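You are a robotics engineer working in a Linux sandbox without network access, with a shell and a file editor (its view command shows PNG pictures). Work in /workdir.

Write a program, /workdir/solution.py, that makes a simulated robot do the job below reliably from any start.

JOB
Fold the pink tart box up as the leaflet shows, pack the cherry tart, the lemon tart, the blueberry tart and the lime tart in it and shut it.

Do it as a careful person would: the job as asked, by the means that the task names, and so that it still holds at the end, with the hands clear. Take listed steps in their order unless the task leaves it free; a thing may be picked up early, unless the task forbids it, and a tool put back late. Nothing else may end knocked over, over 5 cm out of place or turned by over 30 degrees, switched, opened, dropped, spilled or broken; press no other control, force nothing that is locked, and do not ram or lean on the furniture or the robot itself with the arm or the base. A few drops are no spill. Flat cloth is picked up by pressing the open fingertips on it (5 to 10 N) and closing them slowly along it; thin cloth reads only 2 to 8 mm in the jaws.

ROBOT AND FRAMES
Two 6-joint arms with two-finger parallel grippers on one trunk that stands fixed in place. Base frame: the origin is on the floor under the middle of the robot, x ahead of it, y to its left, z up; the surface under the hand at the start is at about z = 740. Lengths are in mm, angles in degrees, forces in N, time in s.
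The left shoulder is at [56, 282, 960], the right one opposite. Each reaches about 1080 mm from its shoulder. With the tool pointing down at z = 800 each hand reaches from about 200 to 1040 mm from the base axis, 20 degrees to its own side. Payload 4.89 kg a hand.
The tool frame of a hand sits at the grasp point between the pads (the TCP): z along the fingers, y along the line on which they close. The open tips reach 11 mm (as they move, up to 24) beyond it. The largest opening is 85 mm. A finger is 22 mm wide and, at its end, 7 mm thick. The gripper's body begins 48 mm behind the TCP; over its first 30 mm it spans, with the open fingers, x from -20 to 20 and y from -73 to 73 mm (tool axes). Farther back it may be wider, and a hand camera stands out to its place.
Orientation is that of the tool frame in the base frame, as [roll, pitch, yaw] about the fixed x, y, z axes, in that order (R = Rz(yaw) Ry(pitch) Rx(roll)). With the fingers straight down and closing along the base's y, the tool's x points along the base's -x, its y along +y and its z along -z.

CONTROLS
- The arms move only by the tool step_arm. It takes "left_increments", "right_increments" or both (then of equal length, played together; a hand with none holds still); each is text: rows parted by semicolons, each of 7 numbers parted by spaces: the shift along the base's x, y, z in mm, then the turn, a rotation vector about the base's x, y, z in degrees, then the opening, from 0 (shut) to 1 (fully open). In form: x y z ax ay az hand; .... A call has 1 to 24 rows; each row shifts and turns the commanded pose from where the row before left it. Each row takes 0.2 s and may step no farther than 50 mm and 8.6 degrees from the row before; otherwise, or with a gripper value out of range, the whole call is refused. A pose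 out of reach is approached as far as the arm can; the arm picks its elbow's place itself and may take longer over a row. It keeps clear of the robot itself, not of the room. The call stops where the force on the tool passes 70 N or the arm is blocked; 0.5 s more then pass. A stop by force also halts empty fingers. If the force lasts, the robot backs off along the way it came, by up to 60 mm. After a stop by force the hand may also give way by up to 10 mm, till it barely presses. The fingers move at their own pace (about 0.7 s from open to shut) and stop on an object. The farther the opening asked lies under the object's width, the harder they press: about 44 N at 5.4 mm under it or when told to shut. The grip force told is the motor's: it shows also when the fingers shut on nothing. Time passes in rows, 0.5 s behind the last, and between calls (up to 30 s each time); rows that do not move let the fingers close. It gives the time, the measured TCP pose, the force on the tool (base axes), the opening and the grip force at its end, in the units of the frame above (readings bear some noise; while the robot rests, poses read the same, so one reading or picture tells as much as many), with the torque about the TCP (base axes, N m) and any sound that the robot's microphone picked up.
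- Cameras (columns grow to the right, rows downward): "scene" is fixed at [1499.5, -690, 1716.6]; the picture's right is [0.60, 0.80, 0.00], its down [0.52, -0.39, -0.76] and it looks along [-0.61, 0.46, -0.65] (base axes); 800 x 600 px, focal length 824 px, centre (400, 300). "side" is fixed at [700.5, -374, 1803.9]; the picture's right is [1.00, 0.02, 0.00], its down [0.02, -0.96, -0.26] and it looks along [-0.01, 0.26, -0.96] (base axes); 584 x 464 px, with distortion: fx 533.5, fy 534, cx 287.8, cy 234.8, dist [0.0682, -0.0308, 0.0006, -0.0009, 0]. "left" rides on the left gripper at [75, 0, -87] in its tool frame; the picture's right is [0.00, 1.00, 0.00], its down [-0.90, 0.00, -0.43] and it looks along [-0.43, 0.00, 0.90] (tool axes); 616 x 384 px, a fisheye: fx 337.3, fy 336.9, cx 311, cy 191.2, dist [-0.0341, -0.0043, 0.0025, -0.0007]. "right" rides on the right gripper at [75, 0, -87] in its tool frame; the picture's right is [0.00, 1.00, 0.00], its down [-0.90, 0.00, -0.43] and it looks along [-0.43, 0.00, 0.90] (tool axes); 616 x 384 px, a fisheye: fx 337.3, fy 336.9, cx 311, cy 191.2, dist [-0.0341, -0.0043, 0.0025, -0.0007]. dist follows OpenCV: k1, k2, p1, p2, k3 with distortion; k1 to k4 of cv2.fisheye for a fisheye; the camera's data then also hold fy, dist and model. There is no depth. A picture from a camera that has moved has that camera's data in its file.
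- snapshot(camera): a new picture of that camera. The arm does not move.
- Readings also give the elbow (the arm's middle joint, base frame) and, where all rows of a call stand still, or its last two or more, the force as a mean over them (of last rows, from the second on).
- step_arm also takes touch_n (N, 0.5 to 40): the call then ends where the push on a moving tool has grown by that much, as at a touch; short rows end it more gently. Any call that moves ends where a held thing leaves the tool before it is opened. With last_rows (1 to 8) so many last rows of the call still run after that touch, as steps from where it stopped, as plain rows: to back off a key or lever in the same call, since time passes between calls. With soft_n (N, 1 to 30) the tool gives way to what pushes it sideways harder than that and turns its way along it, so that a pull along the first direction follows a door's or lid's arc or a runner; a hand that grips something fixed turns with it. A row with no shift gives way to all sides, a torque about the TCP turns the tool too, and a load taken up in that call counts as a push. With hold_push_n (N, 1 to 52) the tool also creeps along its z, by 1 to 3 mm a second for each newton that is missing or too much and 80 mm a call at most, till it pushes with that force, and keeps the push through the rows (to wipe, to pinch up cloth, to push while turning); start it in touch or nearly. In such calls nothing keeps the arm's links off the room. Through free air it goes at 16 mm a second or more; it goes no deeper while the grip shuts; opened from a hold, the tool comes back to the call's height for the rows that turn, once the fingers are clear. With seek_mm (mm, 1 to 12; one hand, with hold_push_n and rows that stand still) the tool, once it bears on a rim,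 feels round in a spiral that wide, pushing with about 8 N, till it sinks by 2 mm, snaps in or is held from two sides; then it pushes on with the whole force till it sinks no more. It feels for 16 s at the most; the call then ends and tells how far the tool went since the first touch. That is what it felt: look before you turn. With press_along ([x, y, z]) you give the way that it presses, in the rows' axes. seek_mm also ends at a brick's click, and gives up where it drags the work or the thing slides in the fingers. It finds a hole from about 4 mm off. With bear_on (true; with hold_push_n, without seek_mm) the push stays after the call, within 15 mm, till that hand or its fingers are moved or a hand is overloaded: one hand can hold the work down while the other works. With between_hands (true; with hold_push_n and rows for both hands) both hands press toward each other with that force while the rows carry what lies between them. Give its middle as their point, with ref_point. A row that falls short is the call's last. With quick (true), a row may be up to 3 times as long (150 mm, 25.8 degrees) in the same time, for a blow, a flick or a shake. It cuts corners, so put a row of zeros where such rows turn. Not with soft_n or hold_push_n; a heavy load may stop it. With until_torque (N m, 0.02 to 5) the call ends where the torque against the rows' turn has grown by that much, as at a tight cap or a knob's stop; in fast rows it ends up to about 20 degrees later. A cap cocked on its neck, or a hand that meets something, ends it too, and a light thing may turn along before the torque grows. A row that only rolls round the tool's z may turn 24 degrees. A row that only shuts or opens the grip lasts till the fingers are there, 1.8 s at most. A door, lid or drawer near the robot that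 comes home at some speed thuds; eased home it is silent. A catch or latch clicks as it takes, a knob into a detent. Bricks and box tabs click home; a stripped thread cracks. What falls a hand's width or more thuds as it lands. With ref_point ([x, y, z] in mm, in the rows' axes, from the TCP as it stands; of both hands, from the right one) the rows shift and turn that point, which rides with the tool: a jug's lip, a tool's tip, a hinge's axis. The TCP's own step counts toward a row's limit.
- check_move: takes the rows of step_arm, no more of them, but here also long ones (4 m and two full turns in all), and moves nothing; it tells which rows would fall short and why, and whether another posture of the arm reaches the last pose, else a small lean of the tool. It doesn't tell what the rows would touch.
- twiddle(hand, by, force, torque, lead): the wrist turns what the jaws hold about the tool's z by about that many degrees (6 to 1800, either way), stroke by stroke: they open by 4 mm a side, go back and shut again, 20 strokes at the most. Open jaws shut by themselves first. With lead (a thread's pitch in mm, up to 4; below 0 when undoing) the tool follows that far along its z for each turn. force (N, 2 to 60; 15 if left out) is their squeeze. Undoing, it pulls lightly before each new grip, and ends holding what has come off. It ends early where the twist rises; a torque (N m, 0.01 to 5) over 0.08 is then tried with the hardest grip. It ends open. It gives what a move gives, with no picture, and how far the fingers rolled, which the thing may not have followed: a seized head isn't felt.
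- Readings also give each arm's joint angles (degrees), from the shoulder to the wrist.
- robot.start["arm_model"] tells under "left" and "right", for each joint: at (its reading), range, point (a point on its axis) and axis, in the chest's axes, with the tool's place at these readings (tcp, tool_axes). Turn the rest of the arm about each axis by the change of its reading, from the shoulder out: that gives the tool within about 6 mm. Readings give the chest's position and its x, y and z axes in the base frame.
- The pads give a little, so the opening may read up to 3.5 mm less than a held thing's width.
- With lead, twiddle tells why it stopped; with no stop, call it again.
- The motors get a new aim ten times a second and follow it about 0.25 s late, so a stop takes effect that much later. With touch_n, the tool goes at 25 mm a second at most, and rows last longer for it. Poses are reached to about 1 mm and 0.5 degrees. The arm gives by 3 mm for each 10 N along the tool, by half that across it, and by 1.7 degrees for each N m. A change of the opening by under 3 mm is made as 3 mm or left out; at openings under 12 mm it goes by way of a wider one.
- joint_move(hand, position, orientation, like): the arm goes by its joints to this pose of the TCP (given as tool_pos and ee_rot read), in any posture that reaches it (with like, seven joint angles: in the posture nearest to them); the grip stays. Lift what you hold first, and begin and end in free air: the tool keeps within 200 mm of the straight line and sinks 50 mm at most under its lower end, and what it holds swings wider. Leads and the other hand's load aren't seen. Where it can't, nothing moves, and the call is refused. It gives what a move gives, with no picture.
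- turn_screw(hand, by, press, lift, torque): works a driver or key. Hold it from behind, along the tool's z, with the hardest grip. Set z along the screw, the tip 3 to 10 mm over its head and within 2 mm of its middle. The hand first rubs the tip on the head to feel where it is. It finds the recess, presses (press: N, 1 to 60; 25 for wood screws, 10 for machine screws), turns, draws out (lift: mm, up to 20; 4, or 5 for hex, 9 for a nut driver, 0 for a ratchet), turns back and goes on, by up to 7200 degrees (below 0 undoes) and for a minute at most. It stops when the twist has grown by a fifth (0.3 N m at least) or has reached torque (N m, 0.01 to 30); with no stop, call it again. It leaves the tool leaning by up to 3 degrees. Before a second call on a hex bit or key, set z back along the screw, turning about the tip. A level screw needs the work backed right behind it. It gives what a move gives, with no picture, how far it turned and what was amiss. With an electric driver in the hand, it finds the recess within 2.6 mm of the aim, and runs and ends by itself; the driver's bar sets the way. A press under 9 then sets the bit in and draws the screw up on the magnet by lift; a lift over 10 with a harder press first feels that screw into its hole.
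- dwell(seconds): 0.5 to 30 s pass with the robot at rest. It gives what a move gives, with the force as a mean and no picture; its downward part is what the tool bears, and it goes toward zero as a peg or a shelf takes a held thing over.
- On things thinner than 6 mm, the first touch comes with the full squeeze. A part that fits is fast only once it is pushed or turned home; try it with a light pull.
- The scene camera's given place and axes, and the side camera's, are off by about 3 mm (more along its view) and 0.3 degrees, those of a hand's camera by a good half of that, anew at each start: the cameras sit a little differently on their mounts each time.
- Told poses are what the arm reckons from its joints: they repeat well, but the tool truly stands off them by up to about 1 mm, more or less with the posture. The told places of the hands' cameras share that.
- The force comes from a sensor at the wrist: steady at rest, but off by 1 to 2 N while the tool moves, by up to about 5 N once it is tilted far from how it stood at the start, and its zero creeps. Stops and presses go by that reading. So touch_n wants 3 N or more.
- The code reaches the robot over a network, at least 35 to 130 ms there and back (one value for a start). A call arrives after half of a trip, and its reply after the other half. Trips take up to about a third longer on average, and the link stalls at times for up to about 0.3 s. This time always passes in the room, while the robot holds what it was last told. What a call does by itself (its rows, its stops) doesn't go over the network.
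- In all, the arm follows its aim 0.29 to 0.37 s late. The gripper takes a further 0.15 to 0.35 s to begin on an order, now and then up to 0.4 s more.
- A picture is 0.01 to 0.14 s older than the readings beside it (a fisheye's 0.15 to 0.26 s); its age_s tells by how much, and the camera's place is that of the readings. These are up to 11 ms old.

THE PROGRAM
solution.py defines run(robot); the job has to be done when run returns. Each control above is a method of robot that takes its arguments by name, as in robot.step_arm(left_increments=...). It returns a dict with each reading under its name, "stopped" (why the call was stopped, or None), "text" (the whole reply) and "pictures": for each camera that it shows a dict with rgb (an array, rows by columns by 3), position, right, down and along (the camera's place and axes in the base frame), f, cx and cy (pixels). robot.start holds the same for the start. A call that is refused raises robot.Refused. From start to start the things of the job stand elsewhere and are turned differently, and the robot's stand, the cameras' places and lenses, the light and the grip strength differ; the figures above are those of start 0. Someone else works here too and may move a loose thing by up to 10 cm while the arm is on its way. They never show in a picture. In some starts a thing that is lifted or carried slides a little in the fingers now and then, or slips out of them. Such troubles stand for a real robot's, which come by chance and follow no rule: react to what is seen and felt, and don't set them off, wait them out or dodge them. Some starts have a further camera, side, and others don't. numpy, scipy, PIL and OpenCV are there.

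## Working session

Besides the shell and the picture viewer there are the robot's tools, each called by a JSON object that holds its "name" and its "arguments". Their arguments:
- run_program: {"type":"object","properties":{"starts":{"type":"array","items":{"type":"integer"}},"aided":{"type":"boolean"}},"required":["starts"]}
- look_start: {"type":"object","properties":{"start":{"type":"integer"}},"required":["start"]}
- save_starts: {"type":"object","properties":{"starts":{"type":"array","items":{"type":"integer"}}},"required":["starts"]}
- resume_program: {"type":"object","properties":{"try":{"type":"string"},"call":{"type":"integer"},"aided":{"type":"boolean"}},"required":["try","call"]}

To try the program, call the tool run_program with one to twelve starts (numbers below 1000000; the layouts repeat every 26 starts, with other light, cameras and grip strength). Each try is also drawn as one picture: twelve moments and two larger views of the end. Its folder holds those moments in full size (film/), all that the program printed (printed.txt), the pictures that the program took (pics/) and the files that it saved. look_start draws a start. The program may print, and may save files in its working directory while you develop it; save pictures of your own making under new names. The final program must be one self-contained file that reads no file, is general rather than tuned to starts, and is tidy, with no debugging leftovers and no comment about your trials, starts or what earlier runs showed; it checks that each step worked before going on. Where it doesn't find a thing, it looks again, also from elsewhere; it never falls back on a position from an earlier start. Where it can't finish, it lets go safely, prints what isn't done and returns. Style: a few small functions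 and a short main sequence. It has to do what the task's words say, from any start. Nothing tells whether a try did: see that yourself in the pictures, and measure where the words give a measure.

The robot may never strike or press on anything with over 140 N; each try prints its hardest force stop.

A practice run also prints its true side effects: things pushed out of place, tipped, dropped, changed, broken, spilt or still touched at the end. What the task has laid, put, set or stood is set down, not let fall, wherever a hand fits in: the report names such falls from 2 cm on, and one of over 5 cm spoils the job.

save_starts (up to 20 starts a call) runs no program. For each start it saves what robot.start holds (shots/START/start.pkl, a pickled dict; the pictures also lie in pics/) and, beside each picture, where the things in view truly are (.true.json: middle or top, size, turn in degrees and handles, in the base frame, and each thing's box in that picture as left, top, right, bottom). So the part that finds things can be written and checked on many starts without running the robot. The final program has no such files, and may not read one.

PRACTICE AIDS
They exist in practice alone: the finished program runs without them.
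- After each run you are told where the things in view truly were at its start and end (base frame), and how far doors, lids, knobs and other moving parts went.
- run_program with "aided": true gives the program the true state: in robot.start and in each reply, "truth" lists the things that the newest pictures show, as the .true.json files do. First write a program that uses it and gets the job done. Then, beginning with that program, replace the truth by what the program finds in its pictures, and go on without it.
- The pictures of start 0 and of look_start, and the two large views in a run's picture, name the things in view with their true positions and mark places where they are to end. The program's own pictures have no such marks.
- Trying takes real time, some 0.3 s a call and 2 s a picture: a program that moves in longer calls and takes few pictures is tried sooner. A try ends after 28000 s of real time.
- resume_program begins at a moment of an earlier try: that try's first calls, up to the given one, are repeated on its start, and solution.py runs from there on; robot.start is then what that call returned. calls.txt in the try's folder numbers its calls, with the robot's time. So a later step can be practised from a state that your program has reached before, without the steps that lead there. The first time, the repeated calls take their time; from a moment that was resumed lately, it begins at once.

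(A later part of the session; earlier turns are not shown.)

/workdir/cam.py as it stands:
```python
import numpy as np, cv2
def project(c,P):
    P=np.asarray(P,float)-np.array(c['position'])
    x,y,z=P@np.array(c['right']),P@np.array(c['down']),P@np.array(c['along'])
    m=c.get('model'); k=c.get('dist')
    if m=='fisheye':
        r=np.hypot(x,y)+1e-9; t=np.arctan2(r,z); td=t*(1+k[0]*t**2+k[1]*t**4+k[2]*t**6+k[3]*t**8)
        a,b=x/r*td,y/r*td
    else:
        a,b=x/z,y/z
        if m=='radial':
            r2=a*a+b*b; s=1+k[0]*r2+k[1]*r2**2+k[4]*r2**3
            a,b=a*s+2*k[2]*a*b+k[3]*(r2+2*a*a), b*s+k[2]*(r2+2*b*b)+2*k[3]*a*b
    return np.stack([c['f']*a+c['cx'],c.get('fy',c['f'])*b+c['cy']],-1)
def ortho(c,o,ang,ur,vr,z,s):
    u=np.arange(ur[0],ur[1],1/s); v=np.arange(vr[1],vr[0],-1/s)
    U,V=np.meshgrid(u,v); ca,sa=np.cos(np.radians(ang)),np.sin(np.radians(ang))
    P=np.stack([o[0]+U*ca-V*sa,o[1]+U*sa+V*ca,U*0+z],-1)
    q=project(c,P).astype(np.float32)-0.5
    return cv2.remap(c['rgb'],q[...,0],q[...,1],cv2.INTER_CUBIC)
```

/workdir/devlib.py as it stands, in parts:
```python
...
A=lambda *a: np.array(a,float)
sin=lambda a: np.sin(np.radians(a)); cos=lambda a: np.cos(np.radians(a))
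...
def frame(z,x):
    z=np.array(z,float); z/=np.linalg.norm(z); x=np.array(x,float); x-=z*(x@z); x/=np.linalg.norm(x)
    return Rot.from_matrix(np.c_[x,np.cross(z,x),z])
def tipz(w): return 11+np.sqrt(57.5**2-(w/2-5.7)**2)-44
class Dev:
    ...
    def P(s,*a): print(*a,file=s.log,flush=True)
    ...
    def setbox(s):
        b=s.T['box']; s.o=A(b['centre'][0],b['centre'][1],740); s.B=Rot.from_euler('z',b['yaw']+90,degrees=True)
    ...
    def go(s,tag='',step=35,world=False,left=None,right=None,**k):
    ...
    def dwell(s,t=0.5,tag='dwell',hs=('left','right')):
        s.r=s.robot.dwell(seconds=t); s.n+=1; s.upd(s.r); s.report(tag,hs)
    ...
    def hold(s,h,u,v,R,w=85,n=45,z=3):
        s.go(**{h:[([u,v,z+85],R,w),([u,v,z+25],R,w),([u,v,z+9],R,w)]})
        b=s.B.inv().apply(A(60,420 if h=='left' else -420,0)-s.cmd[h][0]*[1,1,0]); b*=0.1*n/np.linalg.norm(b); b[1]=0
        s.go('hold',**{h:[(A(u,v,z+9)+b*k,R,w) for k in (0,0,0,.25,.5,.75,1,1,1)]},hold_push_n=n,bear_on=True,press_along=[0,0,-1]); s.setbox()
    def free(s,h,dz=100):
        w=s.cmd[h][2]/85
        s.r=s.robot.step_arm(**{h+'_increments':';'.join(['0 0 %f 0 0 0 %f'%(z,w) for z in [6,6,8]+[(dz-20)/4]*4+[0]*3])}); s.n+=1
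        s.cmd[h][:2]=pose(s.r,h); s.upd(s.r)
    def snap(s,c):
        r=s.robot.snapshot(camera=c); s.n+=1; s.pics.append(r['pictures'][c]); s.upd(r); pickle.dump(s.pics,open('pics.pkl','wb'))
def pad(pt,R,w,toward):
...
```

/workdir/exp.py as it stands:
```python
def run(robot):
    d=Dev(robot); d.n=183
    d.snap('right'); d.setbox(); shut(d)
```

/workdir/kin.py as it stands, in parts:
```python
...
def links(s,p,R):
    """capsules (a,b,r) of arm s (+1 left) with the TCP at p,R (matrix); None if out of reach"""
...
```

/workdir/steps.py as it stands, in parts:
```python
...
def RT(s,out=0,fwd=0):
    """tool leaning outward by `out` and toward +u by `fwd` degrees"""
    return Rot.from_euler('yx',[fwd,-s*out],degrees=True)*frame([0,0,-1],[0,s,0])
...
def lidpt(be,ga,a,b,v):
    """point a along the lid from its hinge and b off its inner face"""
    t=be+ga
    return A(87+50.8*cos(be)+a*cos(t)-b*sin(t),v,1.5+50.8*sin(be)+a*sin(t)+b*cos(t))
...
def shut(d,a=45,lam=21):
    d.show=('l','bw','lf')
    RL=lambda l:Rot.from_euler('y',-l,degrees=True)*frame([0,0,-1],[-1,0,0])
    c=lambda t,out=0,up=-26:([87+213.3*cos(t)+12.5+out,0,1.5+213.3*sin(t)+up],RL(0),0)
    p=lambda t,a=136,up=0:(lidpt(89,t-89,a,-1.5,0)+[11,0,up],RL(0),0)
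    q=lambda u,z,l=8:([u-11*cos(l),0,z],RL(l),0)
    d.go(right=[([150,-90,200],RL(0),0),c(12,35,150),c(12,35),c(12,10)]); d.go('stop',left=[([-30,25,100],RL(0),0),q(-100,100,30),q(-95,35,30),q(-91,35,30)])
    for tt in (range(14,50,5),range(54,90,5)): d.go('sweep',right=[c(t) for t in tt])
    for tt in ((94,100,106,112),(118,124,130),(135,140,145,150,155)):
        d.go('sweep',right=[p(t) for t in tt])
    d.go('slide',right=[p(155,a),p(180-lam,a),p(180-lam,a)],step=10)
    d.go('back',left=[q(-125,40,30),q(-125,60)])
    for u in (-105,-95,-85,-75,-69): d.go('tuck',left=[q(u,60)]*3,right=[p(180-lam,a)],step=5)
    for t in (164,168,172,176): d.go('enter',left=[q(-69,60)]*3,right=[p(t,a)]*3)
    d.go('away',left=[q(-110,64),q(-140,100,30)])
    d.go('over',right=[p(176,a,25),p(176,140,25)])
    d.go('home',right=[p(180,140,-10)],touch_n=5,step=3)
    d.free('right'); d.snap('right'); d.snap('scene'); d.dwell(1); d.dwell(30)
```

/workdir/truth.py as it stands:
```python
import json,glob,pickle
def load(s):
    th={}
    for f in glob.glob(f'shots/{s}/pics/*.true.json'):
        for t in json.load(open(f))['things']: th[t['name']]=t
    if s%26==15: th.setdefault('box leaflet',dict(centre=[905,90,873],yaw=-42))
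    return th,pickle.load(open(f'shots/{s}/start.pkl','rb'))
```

```bash
cd /workdir && ./L
```

```text
/workdir/runs/039_start13
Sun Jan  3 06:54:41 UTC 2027
186 REACH stop l[-54.8 17.8 99.4] w0/11 F[0 0 -0] | 0 0 1 -95 0 lf=50 left hand out of reach, approached as far as the arm can: row 14 (row 14: the arm would meet the other arm; short by 18.0 mm and 6.0 degrees)
```

```bash
cd /workdir && cat >> kin.py <<'E'
def mutual(a,b):
    t=np.linspace(0,1,15)[:,None]; best=(1e9,)
    for i,(p,q,r) in enumerate(a):
        for j,(p2,q2,r2) in enumerate(b):
            d=np.linalg.norm((p+(q-p)*t)[:,None]-(p2+(q2-p2)*t)[None],axis=2).min()-r-r2
            best=min(best,(round(d),i,j))
    return best
E
cat > t.py <<'E'
exec(open('devlib.py').read()); exec(open('steps.py').read())
from kin import *
o=A(525,-132,740); B=Rot.from_euler('z',-5,degrees=True)
def W(s,tip,R):
    R=B*R; return links(s,o+B.apply(tip)-R.apply([0,0,24]),R.as_matrix())[0]
RL=lambda l,out=0:Rot.from_euler('yx',[-l,-out],degrees=True)*frame([0,0,-1],[-1,0,0])
r=W(-1,[318,0,20],RL(0))
print(mutual(W(1,[-55,18,99],RL(9)),r))
for l,out in((0,0),(0,10),(15,10),(30,10),(30,20)): print(l,out,[mutual(W(1,[-102,0,35],RL(l,out)),W(-1,[99+213*cos(t),0,213*sin(t)-25],RL(0))) for t in(12,30,50,70,90,110,130)])
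E
python t.py
```

```text
(48, 5, 0)
0 0 [(77, 5, 0), (117, 5, 0), (158, 5, 4), (120, 5, 4), (56, 5, 6), (-17, 5, 6), (-58, 5, 6)]
0 10 [(115, 5, 0), (152, 5, 0), (171, 5, 4), (134, 5, 6), (65, 5, 6), (0, 5, 6), (-30, 5, 6)]
15 10 [(106, 5, 0), (132, 5, 0), (168, 5, 0), (192, 5, 6), (127, 5, 6), (56, 5, 6), (-10, 5, 6)]
30 10 [(107, 5, 0), (125, 5, 0), (150, 5, 0), (178, 5, 0), (178, 5, 6), (109, 5, 6), (37, 5, 6)]
30 20 [(150, 5, 0), (166, 5, 0), (189, 5, 0), (215, 5, 0), (185, 5, 6), (120, 5, 6), (52, 5, 6)]
```

```bash
cd /workdir
python - <<'E'
s=open('steps.py').read()
s=s.replace("RL=lambda l:Rot.from_euler('y',-l,degrees=True)*frame","RL=lambda l:Rot.from_euler('yx',[-l,-10*(l>20)],degrees=True)*frame")
s=s.replace("d.go('sweep',right=[p(t) for t in tt])","d.go('sweep',right=[p(t,np.interp(t,[120,135,155],[136,100,a])) for t in tt])")
open('steps.py','w').write(s)
E
cat devlib.py steps.py exp.py > solution.py
```

```text
(no output)
```

{"name": "resume_program", "arguments": {"try": "037_start13", "call": 183, "aided": true}}

```text
start 13: the program crashed; ended at 446 s after 14 calls; force stops 0; side effects: tart box lid is still touched; tart box flap is still touched; picture: runs/040_start13/film.png
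truly, at the start (base frame, mm): pink tart box middle [590.0, -87.0, 741.0], turned -91.0 degrees; cherry tart middle [318.0, -133.0, 750.0], turned -30.0 degrees; pink tart box inside top [592.0, -87.0, 743.0], turned -91.0 degrees; lemon tart middle [339.0, 32.0, 750.0], turned -57.0 degrees; blueberry tart middle [1019.0, -149.0, 750.0], turned -27.0 degrees; lime tart middle [1024.0, 45.0, 750.0], turned -154.0 degrees; box leaflet middle [700.0, 241.0, 873.0], turned -3.0 degrees; pink tart box left side middle [592.0, 20.0, 741.0], turned to -0.0 degrees (shut 90.0, open 0.0); pink tart box left back ear middle [704.0, 18.0, 741.0], turned to 0.0 degrees (shut 90.0, open 0.0); pink tart box left front ear middle [480.0, 22.0, 741.0], turned to -0.0 degrees (shut 90.0, open 0.0); pink tart box right side middle [588.0, -194.0, 741.0], turned to -0.0 degrees (shut 90.0, open 0.0); pink tart box right front ear middle [476.0, -192.0, 741.0], turned to -0.0 degrees (shut 90.0, open 0.0); pink tart box right back ear middle [700.0, -196.0, 741.0], turned to 0.0 degrees (shut 90.0, open 0.0); pink tart box front wall middle [478.0, -85.0, 741.0], turned to -0.0 degrees (shut 90.0, open 0.0); pink tart box left lid wing middle [815.0, 5.0, 741.0], turned to 0.0 degrees (shut 90.0, open 0.0); pink tart box back wall middle [702.0, -89.0, 741.0], turned to -0.0 degrees (shut 90.0, open 0.0)
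truly, at the end (base frame, mm): pink tart box middle [521.0, -130.0, 741.0], turned -94.0 degrees; cherry tart middle [318.0, -133.0, 750.0], turned -30.0 degrees; pink tart box inside top [523.0, -130.0, 743.0], turned -94.0 degrees; lemon tart middle [339.0, 32.0, 750.0], turned -57.0 degrees; blueberry tart middle [1019.0, -149.0, 750.0], turned -27.0 degrees; lime tart middle [1024.0, 45.0, 750.0], turned -154.0 degrees; pink tart box wall top middle [438.0, -124.0, 793.0], turned to 89.2 degrees (shut 90.0, open 0.0); pink tart box lid flap middle [455.0, -125.0, 861.0], turned to 81.5 degrees (shut 90.0, open 0.0); pink tart box lid middle [537.0, -132.0, 835.0], turned to 58.2 degrees (shut 90.0, open 0.0); pink tart box front wall middle [434.0, -124.0, 767.0], turned to 89.4 degrees (shut 90.0, open 0.0); pink tart box inner wall middle [442.0, -124.0, 767.0], turned to 90.0 degrees (shut 90.0, open 0.0); pink tart box back wall middle [607.0, -137.0, 767.0], turned to 90.5 degrees (shut 90.0, open 0.0); pink tart box left front ear middle [442.0, -71.0, 767.0], turned to 89.6 degrees (shut 90.0, open 0.0); pink tart box right back ear middle [600.0, -190.0, 767.0], turned to 90.0 degrees (shut 90.0, open 0.0); pink tart box left back ear middle [608.0, -83.0, 767.0], turned to 90.0 degrees (shut 90.0, open 0.0); pink tart box right lid wing middle [518.0, -207.0, 820.0], turned to 90.5 degrees (shut 90.0, open 0.0)
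truly, parts that move: pink tart box left side turns from 90 (shut) to 0 (open) degrees: -0 at the start, -0 to 89.1 on the way, 89.1 at the end; pink tart box left back ear turns from 90 (shut) to 0 (open) degrees: 0 at the start, 0 to 90 on the way, 90 at the end; pink tart box left front ear turns from 90 (shut) to 0 (open) degrees: -0 at the start, -0 to 89.6 on the way, 89.6 at the end; pink tart box right side turns from 90 (shut) to 0 (open) degrees: -0 at the start, -0 to 89.1 on the way, 89.1 at the end; pink tart box right front ear turns from 90 (shut) to 0 (open) degrees: -0 at the start, -0 to -0 on the way, -0 at the end; pink tart box right back ear turns from 90 (shut) to 0 (open) degrees: 0 at the start, 0 to 90 on the way, 90 at the end; pink tart box front wall turns from 90 (shut) to 0 (open) degrees: -0 at the start, -0 to 89.4 on the way, 89.4 at the end; pink tart box left lid wing turns from 90 (shut) to 0 (open) degrees: 0 at the start, 0 to 92.8 on the way, 92.8 at the end
Traceback (most recent call last):
  File "solution.py", line 186, in run
    d.snap('right'); d.setbox(); shut(d)
                                 ~~~~^^^
  File "solution.py", line 178, in shut
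    for u in (-105,-95,-85,-75,-69): d.go('tuck',left=[q(u,60)]*3,right=[p(180-lam,a)],step=5)
                                     ~~~~^^^^^^^^^^^^^^^^^^^^^^^^^^^^^^^^^^^^^^^^^^^^^^^^^^^^^
  File "solution.py", line 42, in go
    s.report('REACH '+tag,rs); raise SystemError('reach')
                               ^^^^^^^^^^^^^^^^^^^^^^^^^^
SystemError: reach
```

```bash
cd /workdir && ./L
```

```text
/workdir/runs/040_start13
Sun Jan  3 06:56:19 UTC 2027
186 stop l[-101.0 0.6 35.0] w0/11 F[-1 -0 -0] | 0 0 1 -95 0 lf=50
187 sweep r[239.4 -0.3 136.7] w0/17 F[0 -1 1] | -2 -0 1 -95 0 lf=50
188 sweep r[103.1 0.5 189.1] w0/11 F[1 -1 0] | -3 1 2 -95 0 l=7 lf=50
189 sweep r[48.8 -0.2 179.7] w0/11 F[1 -1 1] | -3 1 2 -94 0 l=19 lf=50
190 sweep r[28.0 0.3 140.1] w0/11 F[0 -1 2] | -3 1 1 -94 0 l=37 lf=50
191 sweep r[58.6 -0.2 73.6] w0/12 F[0 -1 3] | -3 1 1 -94 0 bw=90 l=61 lf=50
192 slide r[57.4 0.1 71.0] w0/11 F[2 -1 2] | -3 1 1 -94 0 bw=90 l=64 lf=50
193 back l[-136.5 0.5 60.0] w0/12 F[-0 0 -0] | -4 2 1 -94 0 bw=90 l=64 lf=50
194 tuck l[-115.9 0.7 60.0] w0/11 F[-0 1 0] r[56.9 0.2 71.0] w0/12 F[1 -1 3] | -4 2 1 -94 0 bw=90 l=64 lf=50
195 tuck l[-106.5 0.4 59.8] w0/11 F[-2 -0 1] r[57.8 0.2 72.4] w0/11 F[2 -1 5] | -4 2 1 -94 0 bw=90 l=62 lf=60
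196 tuck l[-96.8 0.4 59.4] w0/11 F[-3 0 -1] r[58.6 0.2 74.1] w0/11 F[4 -1 9] | -4 2 1 -94 0 bw=90 l=59 lf=77
197 REACH tuck l[-93.5 0.6 59.2] w0/11 F[-3 1 -1] r[58.8 0.2 74.5] w0/11 F[4 -2 10] | -4 2 1 -94 0 bw=90 l=59 lf=77 left hand out of reach, approached as far as the arm can: row 2 (row 2: the arm would meet the other arm; short by 5.0 mm and 0.0 degrees)
```

```bash
cd /workdir && python - <<'E'
s=open('steps.py').read()
s=s.replace("p=lambda t,a=136,up=0:(lidpt(89,t-89,a,-1.5,0)+[11,0,up],RL(0),0)",
"k=lambda t:np.clip((t-125)/30,0,1)\n    p=lambda t,a=136,up=0:(lidpt(90,t-90,a,-1.5,0)+[8-5*k(t),0,up-2*k(t)],Rot.from_euler('zx',[90*k(t),10*k(t)],degrees=True)*RL(0),0)")
open('steps.py','w').write(s)
E
cat devlib.py steps.py exp.py > solution.py
```

```text
(no output)
```

{"name": "resume_program", "arguments": {"try": "037_start13", "call": 183, "aided": true}}

```text
start 13: the program ran to its end; ended at 498 s after 27 calls; force stops 0; side effects: none; picture: runs/041_start13/film.png
truly, at the start (base frame, mm): pink tart box middle [590.0, -87.0, 741.0], turned -91.0 degrees; cherry tart middle [318.0, -133.0, 750.0], turned -30.0 degrees; pink tart box inside top [592.0, -87.0, 743.0], turned -91.0 degrees; lemon tart middle [339.0, 32.0, 750.0], turned -57.0 degrees; blueberry tart middle [1019.0, -149.0, 750.0], turned -27.0 degrees; lime tart middle [1024.0, 45.0, 750.0], turned -154.0 degrees; box leaflet middle [700.0, 241.0, 873.0], turned -3.0 degrees; pink tart box left side middle [592.0, 20.0, 741.0], turned to -0.0 degrees (shut 90.0, open 0.0); pink tart box left back ear middle [704.0, 18.0, 741.0], turned to 0.0 degrees (shut 90.0, open 0.0); pink tart box left front ear middle [480.0, 22.0, 741.0], turned to -0.0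 degrees (shut 90.0, open 0.0); pink tart box right side middle [588.0, -194.0, 741.0], turned to -0.0 degrees (shut 90.0, open 0.0); pink tart box right front ear middle [476.0, -192.0, 741.0], turned to -0.0 degrees (shut 90.0, open 0.0); pink tart box right back ear middle [700.0, -196.0, 741.0], turned to 0.0 degrees (shut 90.0, open 0.0); pink tart box front wall middle [478.0, -85.0, 741.0], turned to -0.0 degrees (shut 90.0, open 0.0); pink tart box left lid wing middle [815.0, 5.0, 741.0], turned to 0.0 degrees (shut 90.0, open 0.0); pink tart box back wall middle [702.0, -89.0, 741.0], turned to -0.0 degrees (shut 90.0, open 0.0)
truly, at the end (base frame, mm): pink tart box middle [520.0, -131.0, 742.0], turned -94.0 degrees; cherry tart middle [318.0, -133.0, 750.0], turned -30.0 degrees; pink tart box inside top [522.0, -131.0, 743.0], turned -94.0 degrees; lemon tart middle [339.0, 32.0, 750.0], turned -57.0 degrees; blueberry tart middle [1019.0, -149.0, 750.0], turned -27.0 degrees; lime tart middle [1024.0, 45.0, 750.0], turned -154.0 degrees; pink tart box wall top middle [437.0, -124.0, 793.0], turned to 89.2 degrees (shut 90.0, open 0.0); pink tart box front wall middle [433.0, -124.0, 767.0], turned to 89.4 degrees (shut 90.0, open 0.0); pink tart box inner wall middle [440.0, -125.0, 767.0], turned to 90.0 degrees (shut 90.0, open 0.0); pink tart box lid flap middle [444.0, -125.0, 765.0], turned to 87.8 degrees (shut 90.0, open 0.0); pink tart box left front ear middle [441.0, -72.0, 767.0], turned to 89.6 degrees (shut 90.0, open 0.0); pink tart box lid middle [525.0, -131.0, 789.0], turned to 92.4 degrees (shut 90.0, open 0.0); pink tart box right lid wing middle [516.0, -207.0, 769.0], turned to 90.5 degrees (shut 90.0, open 0.0); pink tart box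 right side middle [514.0, -212.0, 767.0], turned to 89.5 degrees (shut 90.0, open 0.0); pink tart box left lid wing middle [528.0, -55.0, 769.0], turned to 92.8 degrees (shut 90.0, open 0.0); pink tart box left side middle [526.0, -49.0, 767.0], turned to 89.5 degrees (shut 90.0, open 0.0)
truly, parts that move: pink tart box left side turns from 90 (shut) to 0 (open) degrees: -0 at the start, -0 to 89.5 on the way, 89.5 at the end; pink tart box left back ear turns from 90 (shut) to 0 (open) degrees: 0 at the start, 0 to 90 on the way, 89.6 at the end; pink tart box left front ear turns from 90 (shut) to 0 (open) degrees: -0 at the start, -0 to 89.6 on the way, 89.6 at the end; pink tart box right side turns from 90 (shut) to 0 (open) degrees: -0 at the start, -0 to 89.5 on the way, 89.5 at the end; pink tart box right front ear turns from 90 (shut) to 0 (open) degrees: -0 at the start, -0 to -0 on the way, -0 at the end; pink tart box right back ear turns from 90 (shut) to 0 (open) degrees: 0 at the start, 0 to 90 on the way, 89.6 at the end; pink tart box front wall turns from 90 (shut) to 0 (open) degrees: -0 at the start, -0 to 89.4 on the way, 89.4 at the end; pink tart box left lid wing turns from 90 (shut) to 0 (open) degrees: 0 at the start, 0 to 92.8 on the way, 92.8 at the end
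```

```bash
cd /workdir && ./L
```

```text
/workdir/runs/041_start13
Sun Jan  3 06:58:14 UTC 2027
186 stop l[-101.6 0.6 34.6] w0/11 F[-1 -1 0] | 0 0 1 -95 0 lf=50
187 sweep r[239.2 -0.3 136.8] w0/17 F[0 -1 1] | -2 -0 1 -95 0 lf=50
188 sweep r[103.4 -0.0 189.7] w0/11 F[1 -1 0] | -3 1 2 -95 0 l=7 lf=50
189 sweep r[44.4 0.2 179.8] w0/11 F[1 -1 2] | -3 1 2 -94 0 l=21 lf=50
190 sweep r[22.6 0.2 139.6] w0/17 F[1 -1 2] | -3 1 2 -94 0 l=40 lf=50
191 sweep r[48.1 0.1 72.0] w0/17 F[-1 -1 4] | -3 1 1 -94 0 bw=90 l=66 lf=50
192 slide r[47.2 0.1 68.8] w0/17 F[-0 -1 2] | -3 1 1 -94 0 bw=90 l=71 lf=50
193 back l[-136.7 0.3 60.4] w0/11 F[0 0 0] | -4 1 1 -94 0 bw=90 l=71 lf=50
194 tuck l[-116.3 0.6 59.9] w0/11 F[-1 -1 1] r[47.6 0.1 68.8] w0/17 F[1 -0 3] | -4 1 1 -94 0 bw=90 l=70 lf=52
195 tuck l[-107.2 0.6 59.6] w0/11 F[-2 0 0] r[48.5 0.1 70.2] w0/17 F[3 -1 6] | -4 1 1 -94 0 bw=90 l=68 lf=68
196 tuck l[-97.1 0.4 59.2] w0/11 F[-3 0 0] r[48.8 0.1 71.6] w0/17 F[3 -1 9] | -4 1 1 -94 0 bw=90 l=65 lf=83
197 tuck l[-87.3 0.6 59.4] w0/11 F[-4 -1 0] r[49.2 0.0 72.4] w0/18 F[4 -1 11] | -4 1 1 -94 0 bw=90 l=63 lf=97
198 tuck l[-81.0 0.1 59.3] w0/11 F[-3 -1 0] r[49.0 0.2 72.1] w0/18 F[3 -1 10] | -4 1 1 -94 0 bw=90 l=64 lf=107
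199 enter l[-80.9 0.3 59.3] w0/11 F[-2 -0 -0] r[47.3 0.0 68.6] w0/18 F[3 -1 9] | -4 1 1 -94 0 bw=90 l=70 lf=113
200 enter l[-81.3 0.3 59.1] w0/11 F[-3 -1 -0] r[46.8 -0.2 66.2] w0/17 F[3 -0 11] | -4 1 1 -94 0 bw=90 l=73 lf=114
201 enter l[-81.7 0.5 58.7] w0/11 F[-4 -1 -0] r[46.5 -0.3 65.8] w0/17 F[4 -0 16] | -4 1 1 -94 0 bw=90 l=74 lf=114
202 enter l[-82.3 0.6 58.0] w0/11 F[-5 -1 1] r[47.0 -0.2 64.7] w0/11 F[6 -1 21] | -4 1 1 -94 0 bw=89 l=76 lf=113
203 away l[-149.5 0.3 99.4] w0/11 F[-0 -0 -1] | -5 1 1 -94 0 bw=90 l=90
204 over r[-50.7 -0.1 87.0] w0/17 F[0 -1 1] | -5 1 2 -94 0 l=90 lf=90
205 home r[-50.8 0.1 50.1] w0/17 F[1 -1 2] | -5 1 1 -94 0 l=92 lf=88
209 dwell l[-149.7 0.2 99.5] w0/11 F[-0 -1 -1] r[-51.1 -0.1 150.2] w0/17 F[0 -1 1] | -5 1 2 -94 0 l=92 lf=88
210 dwell l[-149.7 0.2 99.5] w0/11 F[-1 -1 -1] r[-51.2 -0.1 150.2] w0/16 F[0 -1 1] | -5 1 2 -94 0 l=92 lf=88
```

```bash
cd /workdir
python - <<'E'
from truth import load
for s in (13,0,1,2,3,4):
    th,st=load(s)
    print(s,[(n[:3],t.get('size')) for n,t in th.items() if n.endswith('tart') and 'goal' not in n])
th,st=load(13); print(th['cherry tart'])
E
cat > exp.py <<'E'
def run(robot):
    d=Dev(robot); d.n=183; d.show=('x',)
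    d.snap('right'); d.setbox()
    d.go(left=[([-20,200,150],RT(1),0)])
    for h,name,ws in(('right','cherry tart',(58,54.5,51)),('left','lemon tart',(56,52.5,49,45,0))):
        s=1 if h=='left' else -1; R=frame([0,0,-1],[-1,0,0])
        c={'cherry tart':(318,-133),'lemon tart':(339,32)}[name]
        p=lambda z,w:([c[0],c[1],740+z+tipz(55)],R,w)
        d.go(world=True,**{h:[p(160,80)]}); d.snap(h); c=d.T[name]['centre']; d.P(d.T[name])
        d.go('down',world=True,**{h:[p(20,80),p(4,80)]+[p(4,70)]*3}); d.dwell(1,hs=[h]); f0=d.r[h+'_mean force']
        for w in ws:
            d.go(world=True,**{h:[p(4,w)]*5}); d.P(w,d.r[h+'_gripper_width'],d.r[h+'_finger_force'],d.r[h+'_contact_force'])
        d.go('up',world=True,step=10,**{h:[p(40,w)]}); d.dwell(1,hs=[h]); d.P(f0,d.r[h+'_mean force']); d.snap(h); d.P(d.T[name])
        d.go('down',world=True,step=10,**{h:[p(4,w),p(4,w)]+[p(4,70)]*4+[p(150,70)]})
        d.go(world=True,**{h:[([400,s*300,950],R,70)]})
    d.snap('scene'); d.P(d.T['cherry tart'],d.T['lemon tart'])
E
cat devlib.py steps.py exp.py > solution.py
```

```text
13 [('che', [55.0, 55.0, 21.0]), ('lem', [55.0, 55.0, 21.0]), ('blu', [55.0, 55.0, 21.0]), ('lim', [55.0, 55.0, 21.0])]
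0 [('che', [55.0, 55.0, 21.0]), ('lem', [55.0, 55.0, 21.0]), ('blu', [55.0, 55.0, 21.0]), ('lim', [55.0, 55.0, 21.0])]
1 [('che', [55.0, 55.0, 21.0]), ('lem', [55.0, 55.0, 21.0]), ('blu', [55.0, 55.0, 21.0]), ('lim', [55.0, 55.0, 21.0])]
2 [('che', [55.0, 55.0, 21.0]), ('lem', [55.0, 55.0, 21.0]), ('blu', [55.0, 55.0, 21.0]), ('lim', [55.0, 55.0, 21.0])]
3 [('che', [55.0, 55.0, 21.0]), ('lem', [55.0, 55.0, 21.0]), ('blu', [55.0, 55.0, 21.0]), ('lim', [55.0, 55.0, 21.0])]
4 [('che', [55.0, 55.0, 21.0]), ('lem', [55.0, 55.0, 21.0]), ('blu', [55.0, 55.0, 21.0]), ('lim', [55.0, 55.0, 21.0])]
{'name': 'cherry tart', 'centre': [318.0, -133.0, 750.0], 'size': [55.0, 55.0, 21.0], 'yaw': -30.0, 'tilt': 0, 'foot_top_z': [740.0, 761.0], 'box': [49, -119, 122, -52]}
```

{"name": "resume_program", "arguments": {"try": "037_start13", "call": 183, "aided": true}}

```text
start 13: the program ran to its end; ended at 477 s after 29 calls; force stops 0; side effects: tart lemon broken; picture: runs/042_start13/film.png
truly, at the start (base frame, mm): pink tart box middle [590.0, -87.0, 741.0], turned -91.0 degrees; cherry tart middle [318.0, -133.0, 750.0], turned -30.0 degrees; pink tart box inside top [592.0, -87.0, 743.0], turned -91.0 degrees; lemon tart middle [339.0, 32.0, 750.0], turned -57.0 degrees; blueberry tart middle [1019.0, -149.0, 750.0], turned -27.0 degrees; lime tart middle [1024.0, 45.0, 750.0], turned -154.0 degrees; box leaflet middle [700.0, 241.0, 873.0], turned -3.0 degrees; pink tart box left side middle [592.0, 20.0, 741.0], turned to -0.0 degrees (shut 90.0, open 0.0); pink tart box left back ear middle [704.0, 18.0, 741.0], turned to 0.0 degrees (shut 90.0, open 0.0); pink tart box left front ear middle [480.0, 22.0, 741.0], turned to -0.0 degrees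 (shut 90.0, open 0.0); pink tart box right side middle [588.0, -194.0, 741.0], turned to -0.0 degrees (shut 90.0, open 0.0); pink tart box right front ear middle [476.0, -192.0, 741.0], turned to -0.0 degrees (shut 90.0, open 0.0); pink tart box right back ear middle [700.0, -196.0, 741.0], turned to 0.0 degrees (shut 90.0, open 0.0); pink tart box front wall middle [478.0, -85.0, 741.0], turned to -0.0 degrees (shut 90.0, open 0.0); pink tart box left lid wing middle [815.0, 5.0, 741.0], turned to 0.0 degrees (shut 90.0, open 0.0); pink tart box back wall middle [702.0, -89.0, 741.0], turned to -0.0 degrees (shut 90.0, open 0.0)
truly, at the end (base frame, mm): pink tart box middle [525.0, -132.0, 741.0], turned -95.0 degrees; cherry tart middle [318.0, -133.0, 750.0], turned -30.0 degrees; pink tart box inside top [526.0, -132.0, 743.0], turned -95.0 degrees; lemon tart middle [339.0, 32.0, 750.0], turned -56.0 degrees; blueberry tart middle [1019.0, -149.0, 750.0], turned -27.0 degrees; lime tart middle [1024.0, 45.0, 750.0], turned -154.0 degrees; pink tart box right side middle [518.0, -214.0, 767.0], turned to 89.1 degrees (shut 90.0, open 0.0); pink tart box wall top middle [441.0, -125.0, 793.0], turned to 89.2 degrees (shut 90.0, open 0.0); pink tart box front wall middle [438.0, -125.0, 767.0], turned to 89.4 degrees (shut 90.0, open 0.0); pink tart box inner wall middle [445.0, -126.0, 767.0], turned to 90.0 degrees (shut 90.0, open 0.0); pink tart box right back ear middle [603.0, -192.0, 767.0], turned to 89.9 degrees (shut 90.0, open 0.0); pink tart box left front ear middle [446.0, -73.0, 767.0], turned to 89.6 degrees (shut 90.0, open 0.0); box leaflet middle [700.0, 241.0, 873.0], turned -3.0 degrees; pink tart box left side middle [531.0, -50.0, 767.0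], turned to 89.1 degrees (shut 90.0, open 0.0); pink tart box back wall middle [634.0, -141.0, 754.0], turned to 27.9 degrees (shut 90.0, open 0.0); pink tart box right lid wing middle [716.0, -225.0, 822.0], turned to 90.5 degrees (shut 90.0, open 0.0)
truly, parts that move: pink tart box left side turns from 90 (shut) to 0 (open) degrees: -0 at the start, -0 to 89.1 on the way, 89.1 at the end; pink tart box left back ear turns from 90 (shut) to 0 (open) degrees: 0 at the start, 0 to 89.9 on the way, 89.9 at the end; pink tart box left front ear turns from 90 (shut) to 0 (open) degrees: -0 at the start, -0 to 89.6 on the way, 89.6 at the end; pink tart box right side turns from 90 (shut) to 0 (open) degrees: -0 at the start, -0 to 89.1 on the way, 89.1 at the end; pink tart box right front ear turns from 90 (shut) to 0 (open) degrees: -0 at the start, -0 to -0 on the way, -0 at the end; pink tart box right back ear turns from 90 (shut) to 0 (open) degrees: 0 at the start, 0 to 89.9 on the way, 89.9 at the end; pink tart box front wall turns from 90 (shut) to 0 (open) degrees: -0 at the start, -0 to 89.4 on the way, 89.4 at the end; pink tart box left lid wing turns from 90 (shut) to 0 (open) degrees: 0 at the start, 0 to 92.8 on the way, 92.8 at the end
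```

```bash
cd /workdir && ./L
```

```text
/workdir/runs/042_start13
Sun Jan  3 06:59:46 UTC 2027
{'name': 'cherry tart', 'centre': [318.0, -133.0, 750.0], 'size': [55.0, 55.0, 21.0], 'yaw': -30.0, 'tilt': 0, 'foot_top_z': [740.0, 761.0]}
188 down r[-205.5 -18.5 8.0] w70/0 F[-0 -1 1] | 0 0 1 -95 0 
189 dwell r[-205.6 -18.5 8.0] w70/0 F[-0 -1 1] | 0 0 1 -95 0 
58 57.5 0.0 [-0.3, -0.9, 1.1]
54.5 54.8 0.3 [-0.3, -1.0, 1.0]
51 51.7 1.6 [-0.4, -1.0, 2.5]
193 up r[-205.9 -18.7 39.6] w52/2 F[-0 -1 -1] | 0 0 1 -95 0 
194 dwell r[-205.9 -18.7 39.4] w52/1 F[-0 -1 -1] | 0 0 1 -95 0 
[-0.22, -0.86, 0.99] [-0.28, -1.04, -0.49]
{'name': 'cherry tart', 'centre': [318.0, -133.0, 786.0], 'size': [55.0, 55.0, 21.0], 'yaw': -30.0, 'tilt': 0, 'foot_top_z': [776.0, 797.0]}
196 down r[-205.9 -18.5 153.8] w70/0 F[0 -2 0] | 0 0 1 -95 0 
{'name': 'lemon tart', 'centre': [339.0, 32.0, 750.0], 'size': [55.0, 55.0, 21.0], 'yaw': -57.0, 'tilt': 0, 'foot_top_z': [740.0, 761.0]}
200 down l[-199.6 146.5 8.5] w71/0 F[-0 0 1] | 0 0 1 -95 0 
201 dwell l[-199.6 146.5 8.5] w71/0 F[0 -0 1] | 0 0 1 -95 0 
56 56.7 0.2 [0.1, 0.1, 0.7]
52.5 53.1 0.8 [0.0, 0.2, 1.1]
204  l[-199.7 146.6 4.9] w59/0 F[0 1 1] | 0 0 1 -95 0  stopped in row 5 (left hand): the held thing left the tool; the commanded pose is now the measured one
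49 58.8 0.2 [0.1, 0.5, 0.5]
45 47.2 3.9 [-0.5, 0.7, 4.1]
0 34.9 18.5 [-1.2, 1.5, 8.7]
207 up l[-199.5 147.2 36.0] w29/20 F[-0 1 -1] | 0 0 1 -95 0 
208 dwell l[-199.5 147.1 35.6] w26/19 F[0 1 0] | 0 0 1 -95 0 
[0.04, -0.04, 0.71] [-0.04, 0.72, -0.2]
{'name': 'lemon tart', 'centre': [339.0, 32.0, 783.0], 'size': [55.0, 55.0, 21.0], 'yaw': -56.0, 'tilt': 0, 'foot_top_z': [772.0, 793.0]}
210 down l[-200.1 147.3 153.8] w70/0 F[0 1 0] | 0 0 1 -95 0 
{'name': 'cherry tart', 'centre': [318.0, -133.0, 750.0], 'size': [55.0, 55.0, 21.0], 'yaw': -30.0, 'tilt': 0, 'foot_top_z': [740.0, 761.0]} {'name': 'lemon tart', 'centre': [339.0, 32.0, 750.0], 'size': [55.0, 55.0, 21.0], 'yaw': -56.0, 'tilt': 0, 'foot_top_z': [740.0, 761.0]}
```

```bash
cd /workdir
cat > t.py <<'E'
import numpy as np,cv2
from truth import load
from cam import *
tiles=[]
for s in range(26):
    th,st=load(s); k=0.19
    im=ortho(st['pictures']['scene'],[0,0],0,(100,1300),(-800,600),740,k).copy()
    P=lambda x,y:(int((x-100)*k),int((600-y)*k))
    for y,c in((420,(255,0,0)),(-420,(0,0,255))): cv2.circle(im,P(60,y),int(900*k),c,1)
    for n,t in th.items():
        if n.endswith('tart') and 'goal' not in n: cv2.circle(im,P(*t['centre'][:2]),7,(0,0,0),1)
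    l=th['box leaflet']; a=np.radians(l['yaw']); e=np.array([np.cos(a),np.sin(a)]); n=np.array([-e[1],e[0]]); c=np.array(l['centre'][:2])-96.5*n
    cv2.line(im,P(*(c-210*e)),P(*(c+210*e)),(0,160,0),2)
    cv2.putText(im,str(s),(3,18),0,0.6,(255,255,0),2); tiles.append(im)
tiles+=[tiles[0]*0]*2
cv2.imwrite('v.png',np.vstack([np.hstack(tiles[i:i+7]) for i in range(0,28,7)])[...,::-1])
E
python t.py
```

```text
(no output)
```

View /workdir/v.png

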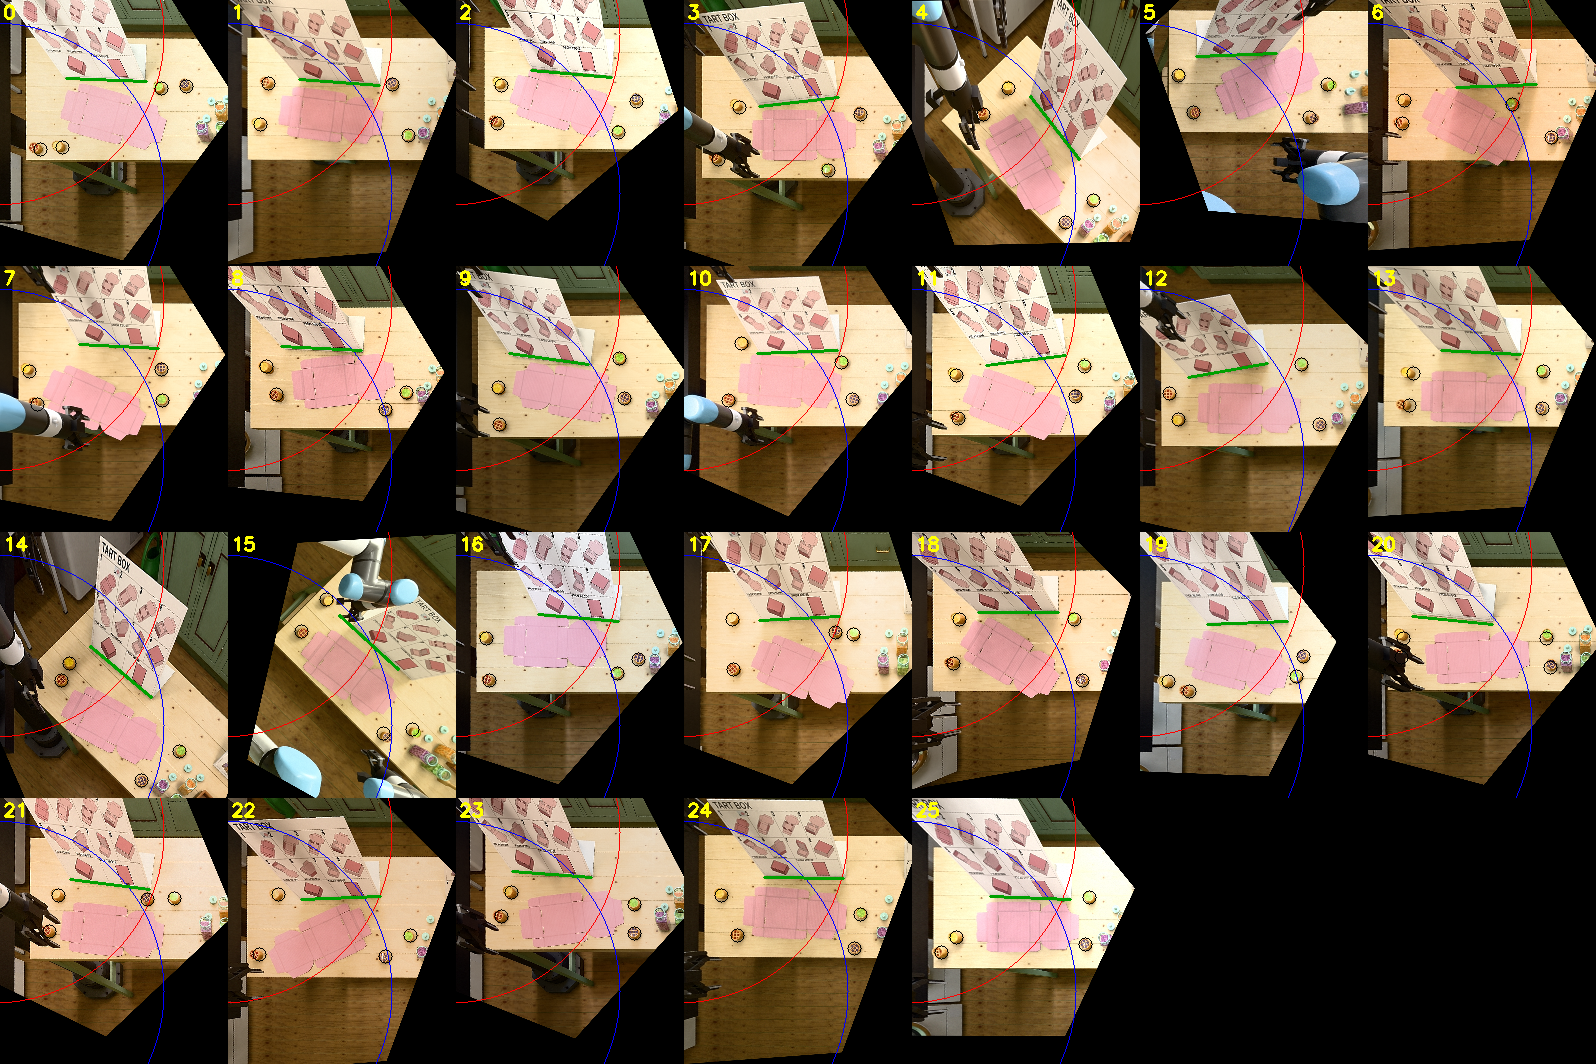

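```bash
cd /workdir && cat > exp.py <<'E'
def run(robot):
    d=Dev(robot); d.show=('x',)
    R0=frame([0,0,-1],[-1,0,0]); Z=lambda a:Rot.from_euler('z',a,degrees=True)
    k=lambda n:dict(hold_push_n=n,press_along=[0,0,-1])
    d.hold('right',40,0,R0,n=12)
    d.go('shift',right=[([0,0,12],R0,85)]*3,step=8,**k(12))
    d.go('shift',right=[([0,-30,12],R0,85)]*3,step=8,**k(12))
    d.go('turn',right=[([0,-30,12],Z(a)*R0,85) for a in (-4,-8,-12,-16,-20,-20,-20)],**k(12))
    d.free('right'); d.snap('right'); d.setbox()
    d.hold('right',40,0,R0,n=12,w=0)
    d.go('shut shift',right=[([40,30,12],R0,0)]*3,step=8,**k(12))
    d.go('shut shift4',right=[([40,30,12],R0,0)]*8+[([40,0,12],R0,0)]*3,step=8,**k(4))
    d.free('right'); d.snap('right'); d.setbox()
    P={'left':(A(-110,0,0),RT(1)),'right':(A(220,0,0),RT(-1))}; c=A(68,0,0)
    w=lambda h,a,z:(c+Z(a).apply(P[h][0]-c)+[0,0,z],P[h][1],0)
    for h in P: d.go(**{h:[w(h,0,90),w(h,0,10)]})
    d.go('press',step=4,**{h:[w(h,0,-1)]*4 for h in P})
    d.go('turn2',**{h:[w(h,a,-1) for a in (-2,-4,-6,-8,-10,-12,-14,-16,-18,-20,-20,-20)] for h in P})
    d.go('turn2',**{h:[w(h,a,-1) for a in (-18,-16,-14,-12,-10,-8,-6,-4,-2,0,0,0)] for h in P})
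E
cat devlib.py steps.py exp.py > solution.py
```

```text
(no output)
```

{"name": "run_program", "arguments": {"starts": [13], "aided": true}}

```text
start 13: the program crashed; ended at 32 s after 14 calls; force stops 0; side effects: none; picture: runs/043_start13/film.png
truly, at the start (base frame, mm): pink tart box middle [590.0, -87.0, 741.0], turned -91.0 degrees; cherry tart middle [318.0, -133.0, 750.0], turned -30.0 degrees; pink tart box inside top [592.0, -87.0, 743.0], turned -91.0 degrees; lemon tart middle [339.0, 32.0, 750.0], turned -57.0 degrees; blueberry tart middle [1019.0, -149.0, 750.0], turned -27.0 degrees; lime tart middle [1024.0, 45.0, 750.0], turned -154.0 degrees; box leaflet middle [700.0, 241.0, 873.0], turned -3.0 degrees; pink tart box left side middle [592.0, 20.0, 741.0], turned to -0.0 degrees (shut 90.0, open 0.0); pink tart box left back ear middle [704.0, 18.0, 741.0], turned to 0.0 degrees (shut 90.0, open 0.0); pink tart box left front ear middle [480.0, 22.0, 741.0], turned to -0.0 degrees (shut 90.0, open 0.0); pink tart box right side middle [588.0, -194.0, 741.0], turned to -0.0 degrees (shut 90.0, open 0.0); pink tart box right front ear middle [476.0, -192.0, 741.0], turned to -0.0 degrees (shut 90.0, open 0.0); pink tart box right back ear middle [700.0, -196.0, 741.0], turned to 0.0 degrees (shut 90.0, open 0.0); pink tart box front wall middle [478.0, -85.0, 741.0], turned to -0.0 degrees (shut 90.0, open 0.0); pink tart box left lid wing middle [815.0, 5.0, 741.0], turned to 0.0 degrees (shut 90.0, open 0.0); pink tart box back wall middle [702.0, -89.0, 741.0], turned to -0.0 degrees (shut 90.0, open 0.0)
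truly, at the end (base frame, mm): pink tart box middle [555.0, -100.0, 742.0], turned -91.0 degrees; cherry tart middle [318.0, -133.0, 750.0], turned -30.0 degrees; pink tart box inside top [557.0, -100.0, 743.0], turned -91.0 degrees; lemon tart middle [339.0, 32.0, 750.0], turned -57.0 degrees; blueberry tart middle [1019.0, -149.0, 750.0], turned -27.0 degrees; lime tart middle [1024.0, 45.0, 750.0], turned -154.0 degrees; pink tart box front wall middle [443.0, -99.0, 742.0], turned to 0.0 degrees (shut 90.0, open 0.0); pink tart box back wall middle [668.0, -102.0, 741.0], turned to -0.0 degrees (shut 90.0, open 0.0); pink tart box wall top middle [414.0, -99.0, 742.0], turned to 0.0 degrees (shut 90.0, open 0.0); pink tart box left front ear middle [444.0, 8.0, 742.0], turned to 0.0 degrees (shut 90.0, open 0.0); pink tart box inner wall middle [386.0, -99.0, 742.0], turned to -0.0 degrees (shut 90.0, open 0.0); pink tart box right side middle [554.0, -208.0, 742.0], turned to 0.0 degrees (shut 90.0, open 0.0); pink tart box left side middle [557.0, 7.0, 742.0], turned to 0.0 degrees (shut 90.0, open 0.0); pink tart box right back ear middle [666.0, -209.0, 742.0], turned to 0.0 degrees (shut 90.0, open 0.0); pink tart box left back ear middle [668.0, 5.0, 742.0], turned to 0.0 degrees (shut 90.0, open 0.0); pink tart box right front ear middle [442.0, -206.0, 742.0], turned to 0.0 degrees (shut 90.0, open 0.0)
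truly, parts that move: pink tart box left side turns from 90 (shut) to 0 (open) degrees: -0 at the start, -0 to -0 on the way, 0 at the end; pink tart box left back ear turns from 90 (shut) to 0 (open) degrees: 0 at the start, 0 to 0 on the way, 0 at the end; pink tart box left front ear turns from 90 (shut) to 0 (open) degrees: -0 at the start, -0 to -0 on the way, 0 at the end; pink tart box right side turns from 90 (shut) to 0 (open) degrees: -0 at the start, -0 to -0 on the way, 0 at the end; pink tart box right front ear turns from 90 (shut) to 0 (open) degrees: -0 at the start, -0 to -0 on the way, 0 at the end; pink tart box right back ear turns from 90 (shut) to 0 (open) degrees: 0 at the start, 0 to 0 on the way, 0 at the end; pink tart box front wall turns from 90 (shut) to 0 (open) degrees: -0 at the start, -0 to -0 on the way, 0 at the end; pink tart box left lid wing turns from 90 (shut) to 0 (open) degrees: 0 at the start, 0 to 0 on the way, 0 at the end
Traceback (most recent call last):
  File "solution.py", line 200, in run
    for h in P: d.go(**{h:[w(h,0,90),w(h,0,10)]})
                ~~~~^^^^^^^^^^^^^^^^^^^^^^^^^^^^^
  File "solution.py", line 42, in go
    s.report('REACH '+tag,rs); raise SystemError('reach')
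                               ^^^^^^^^^^^^^^^^^^^^^^^^^^
SystemError: reach
```

```bash
cd /workdir && ./L
```

```text
/workdir/runs/043_start13
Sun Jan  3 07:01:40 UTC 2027
2 hold r[40.5 0.3 2.5] w86/0 F[1 -1 11] | 0 0 1 -91 0 
3 shift r[1.8 -0.3 2.5] w86/2 F[4 -1 11] | -35 0 1 -91 0 
4 shift r[0.6 -28.2 2.1] w86/2 F[-1 4 12] | -36 -24 1 -90 0 
5 turn r[0.8 -30.0 1.9] w88/2 F[-1 1 11] | -35 -24 1 -90 0 
9 hold r[40.6 0.2 2.4] w0/11 F[0 -0 12] | 0 0 1 -90 0 
10 shut shift r[41.4 29.2 2.6] w0/11 F[-1 -5 11] | 2 25 1 -91 0 
11 shut shift4 r[39.8 -0.1 2.5] w0/11 F[-0 1 4] | 1 10 1 -91 0 
14 REACH  l[-88.8 32.4 110.1] w7/0 F[0 0 0] | 0 0 2 -91 0  left hand out of reach, approached as far as the arm can: row 11 (row 11: the arm would meet the other arm; short by 15.0 mm and 4.0 degrees)
```

```bash
cd /workdir && cat > exp.py <<'E'
def run(robot):
    d=Dev(robot); d.show=('x',)
    R0=frame([0,0,-1],[-1,0,0]); Z=lambda a:Rot.from_euler('z',a,degrees=True)
    P={'right':(A(220,0,0),RT(-1)),'left':(A(-110,0,0),RT(1))}; c=A(68,0,0)
    w=lambda h,a,z,t=(0,0):(c+Z(a).apply(P[h][0]-c)+[*t,z],P[h][1],0)
    for h in P: d.go(**{h:[w(h,0,90),w(h,0,10)]})
    for z in (0,-3):
      d.go('press',step=4,**{h:[w(h,0,z)]*4 for h in P})
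      d.go('turn2',**{h:[w(h,a,z) for a in (-2,-4,-6,-8,-10,-12,-14,-16,-18,-20,-20,-20)] for h in P})
      d.go('turn2',**{h:[w(h,a,z) for a in (-6,-13,-20+20,0,0) [::1] if 0]+[w(h,a,z) for a in (-14,-7,0,0,0)] for h in P})
    d.go('shift2',step=20,**{h:[w(h,0,z,(-30,-50))]*3 for h in P})
E
cat devlib.py steps.py exp.py > solution.py
```

```text
(no output)
```

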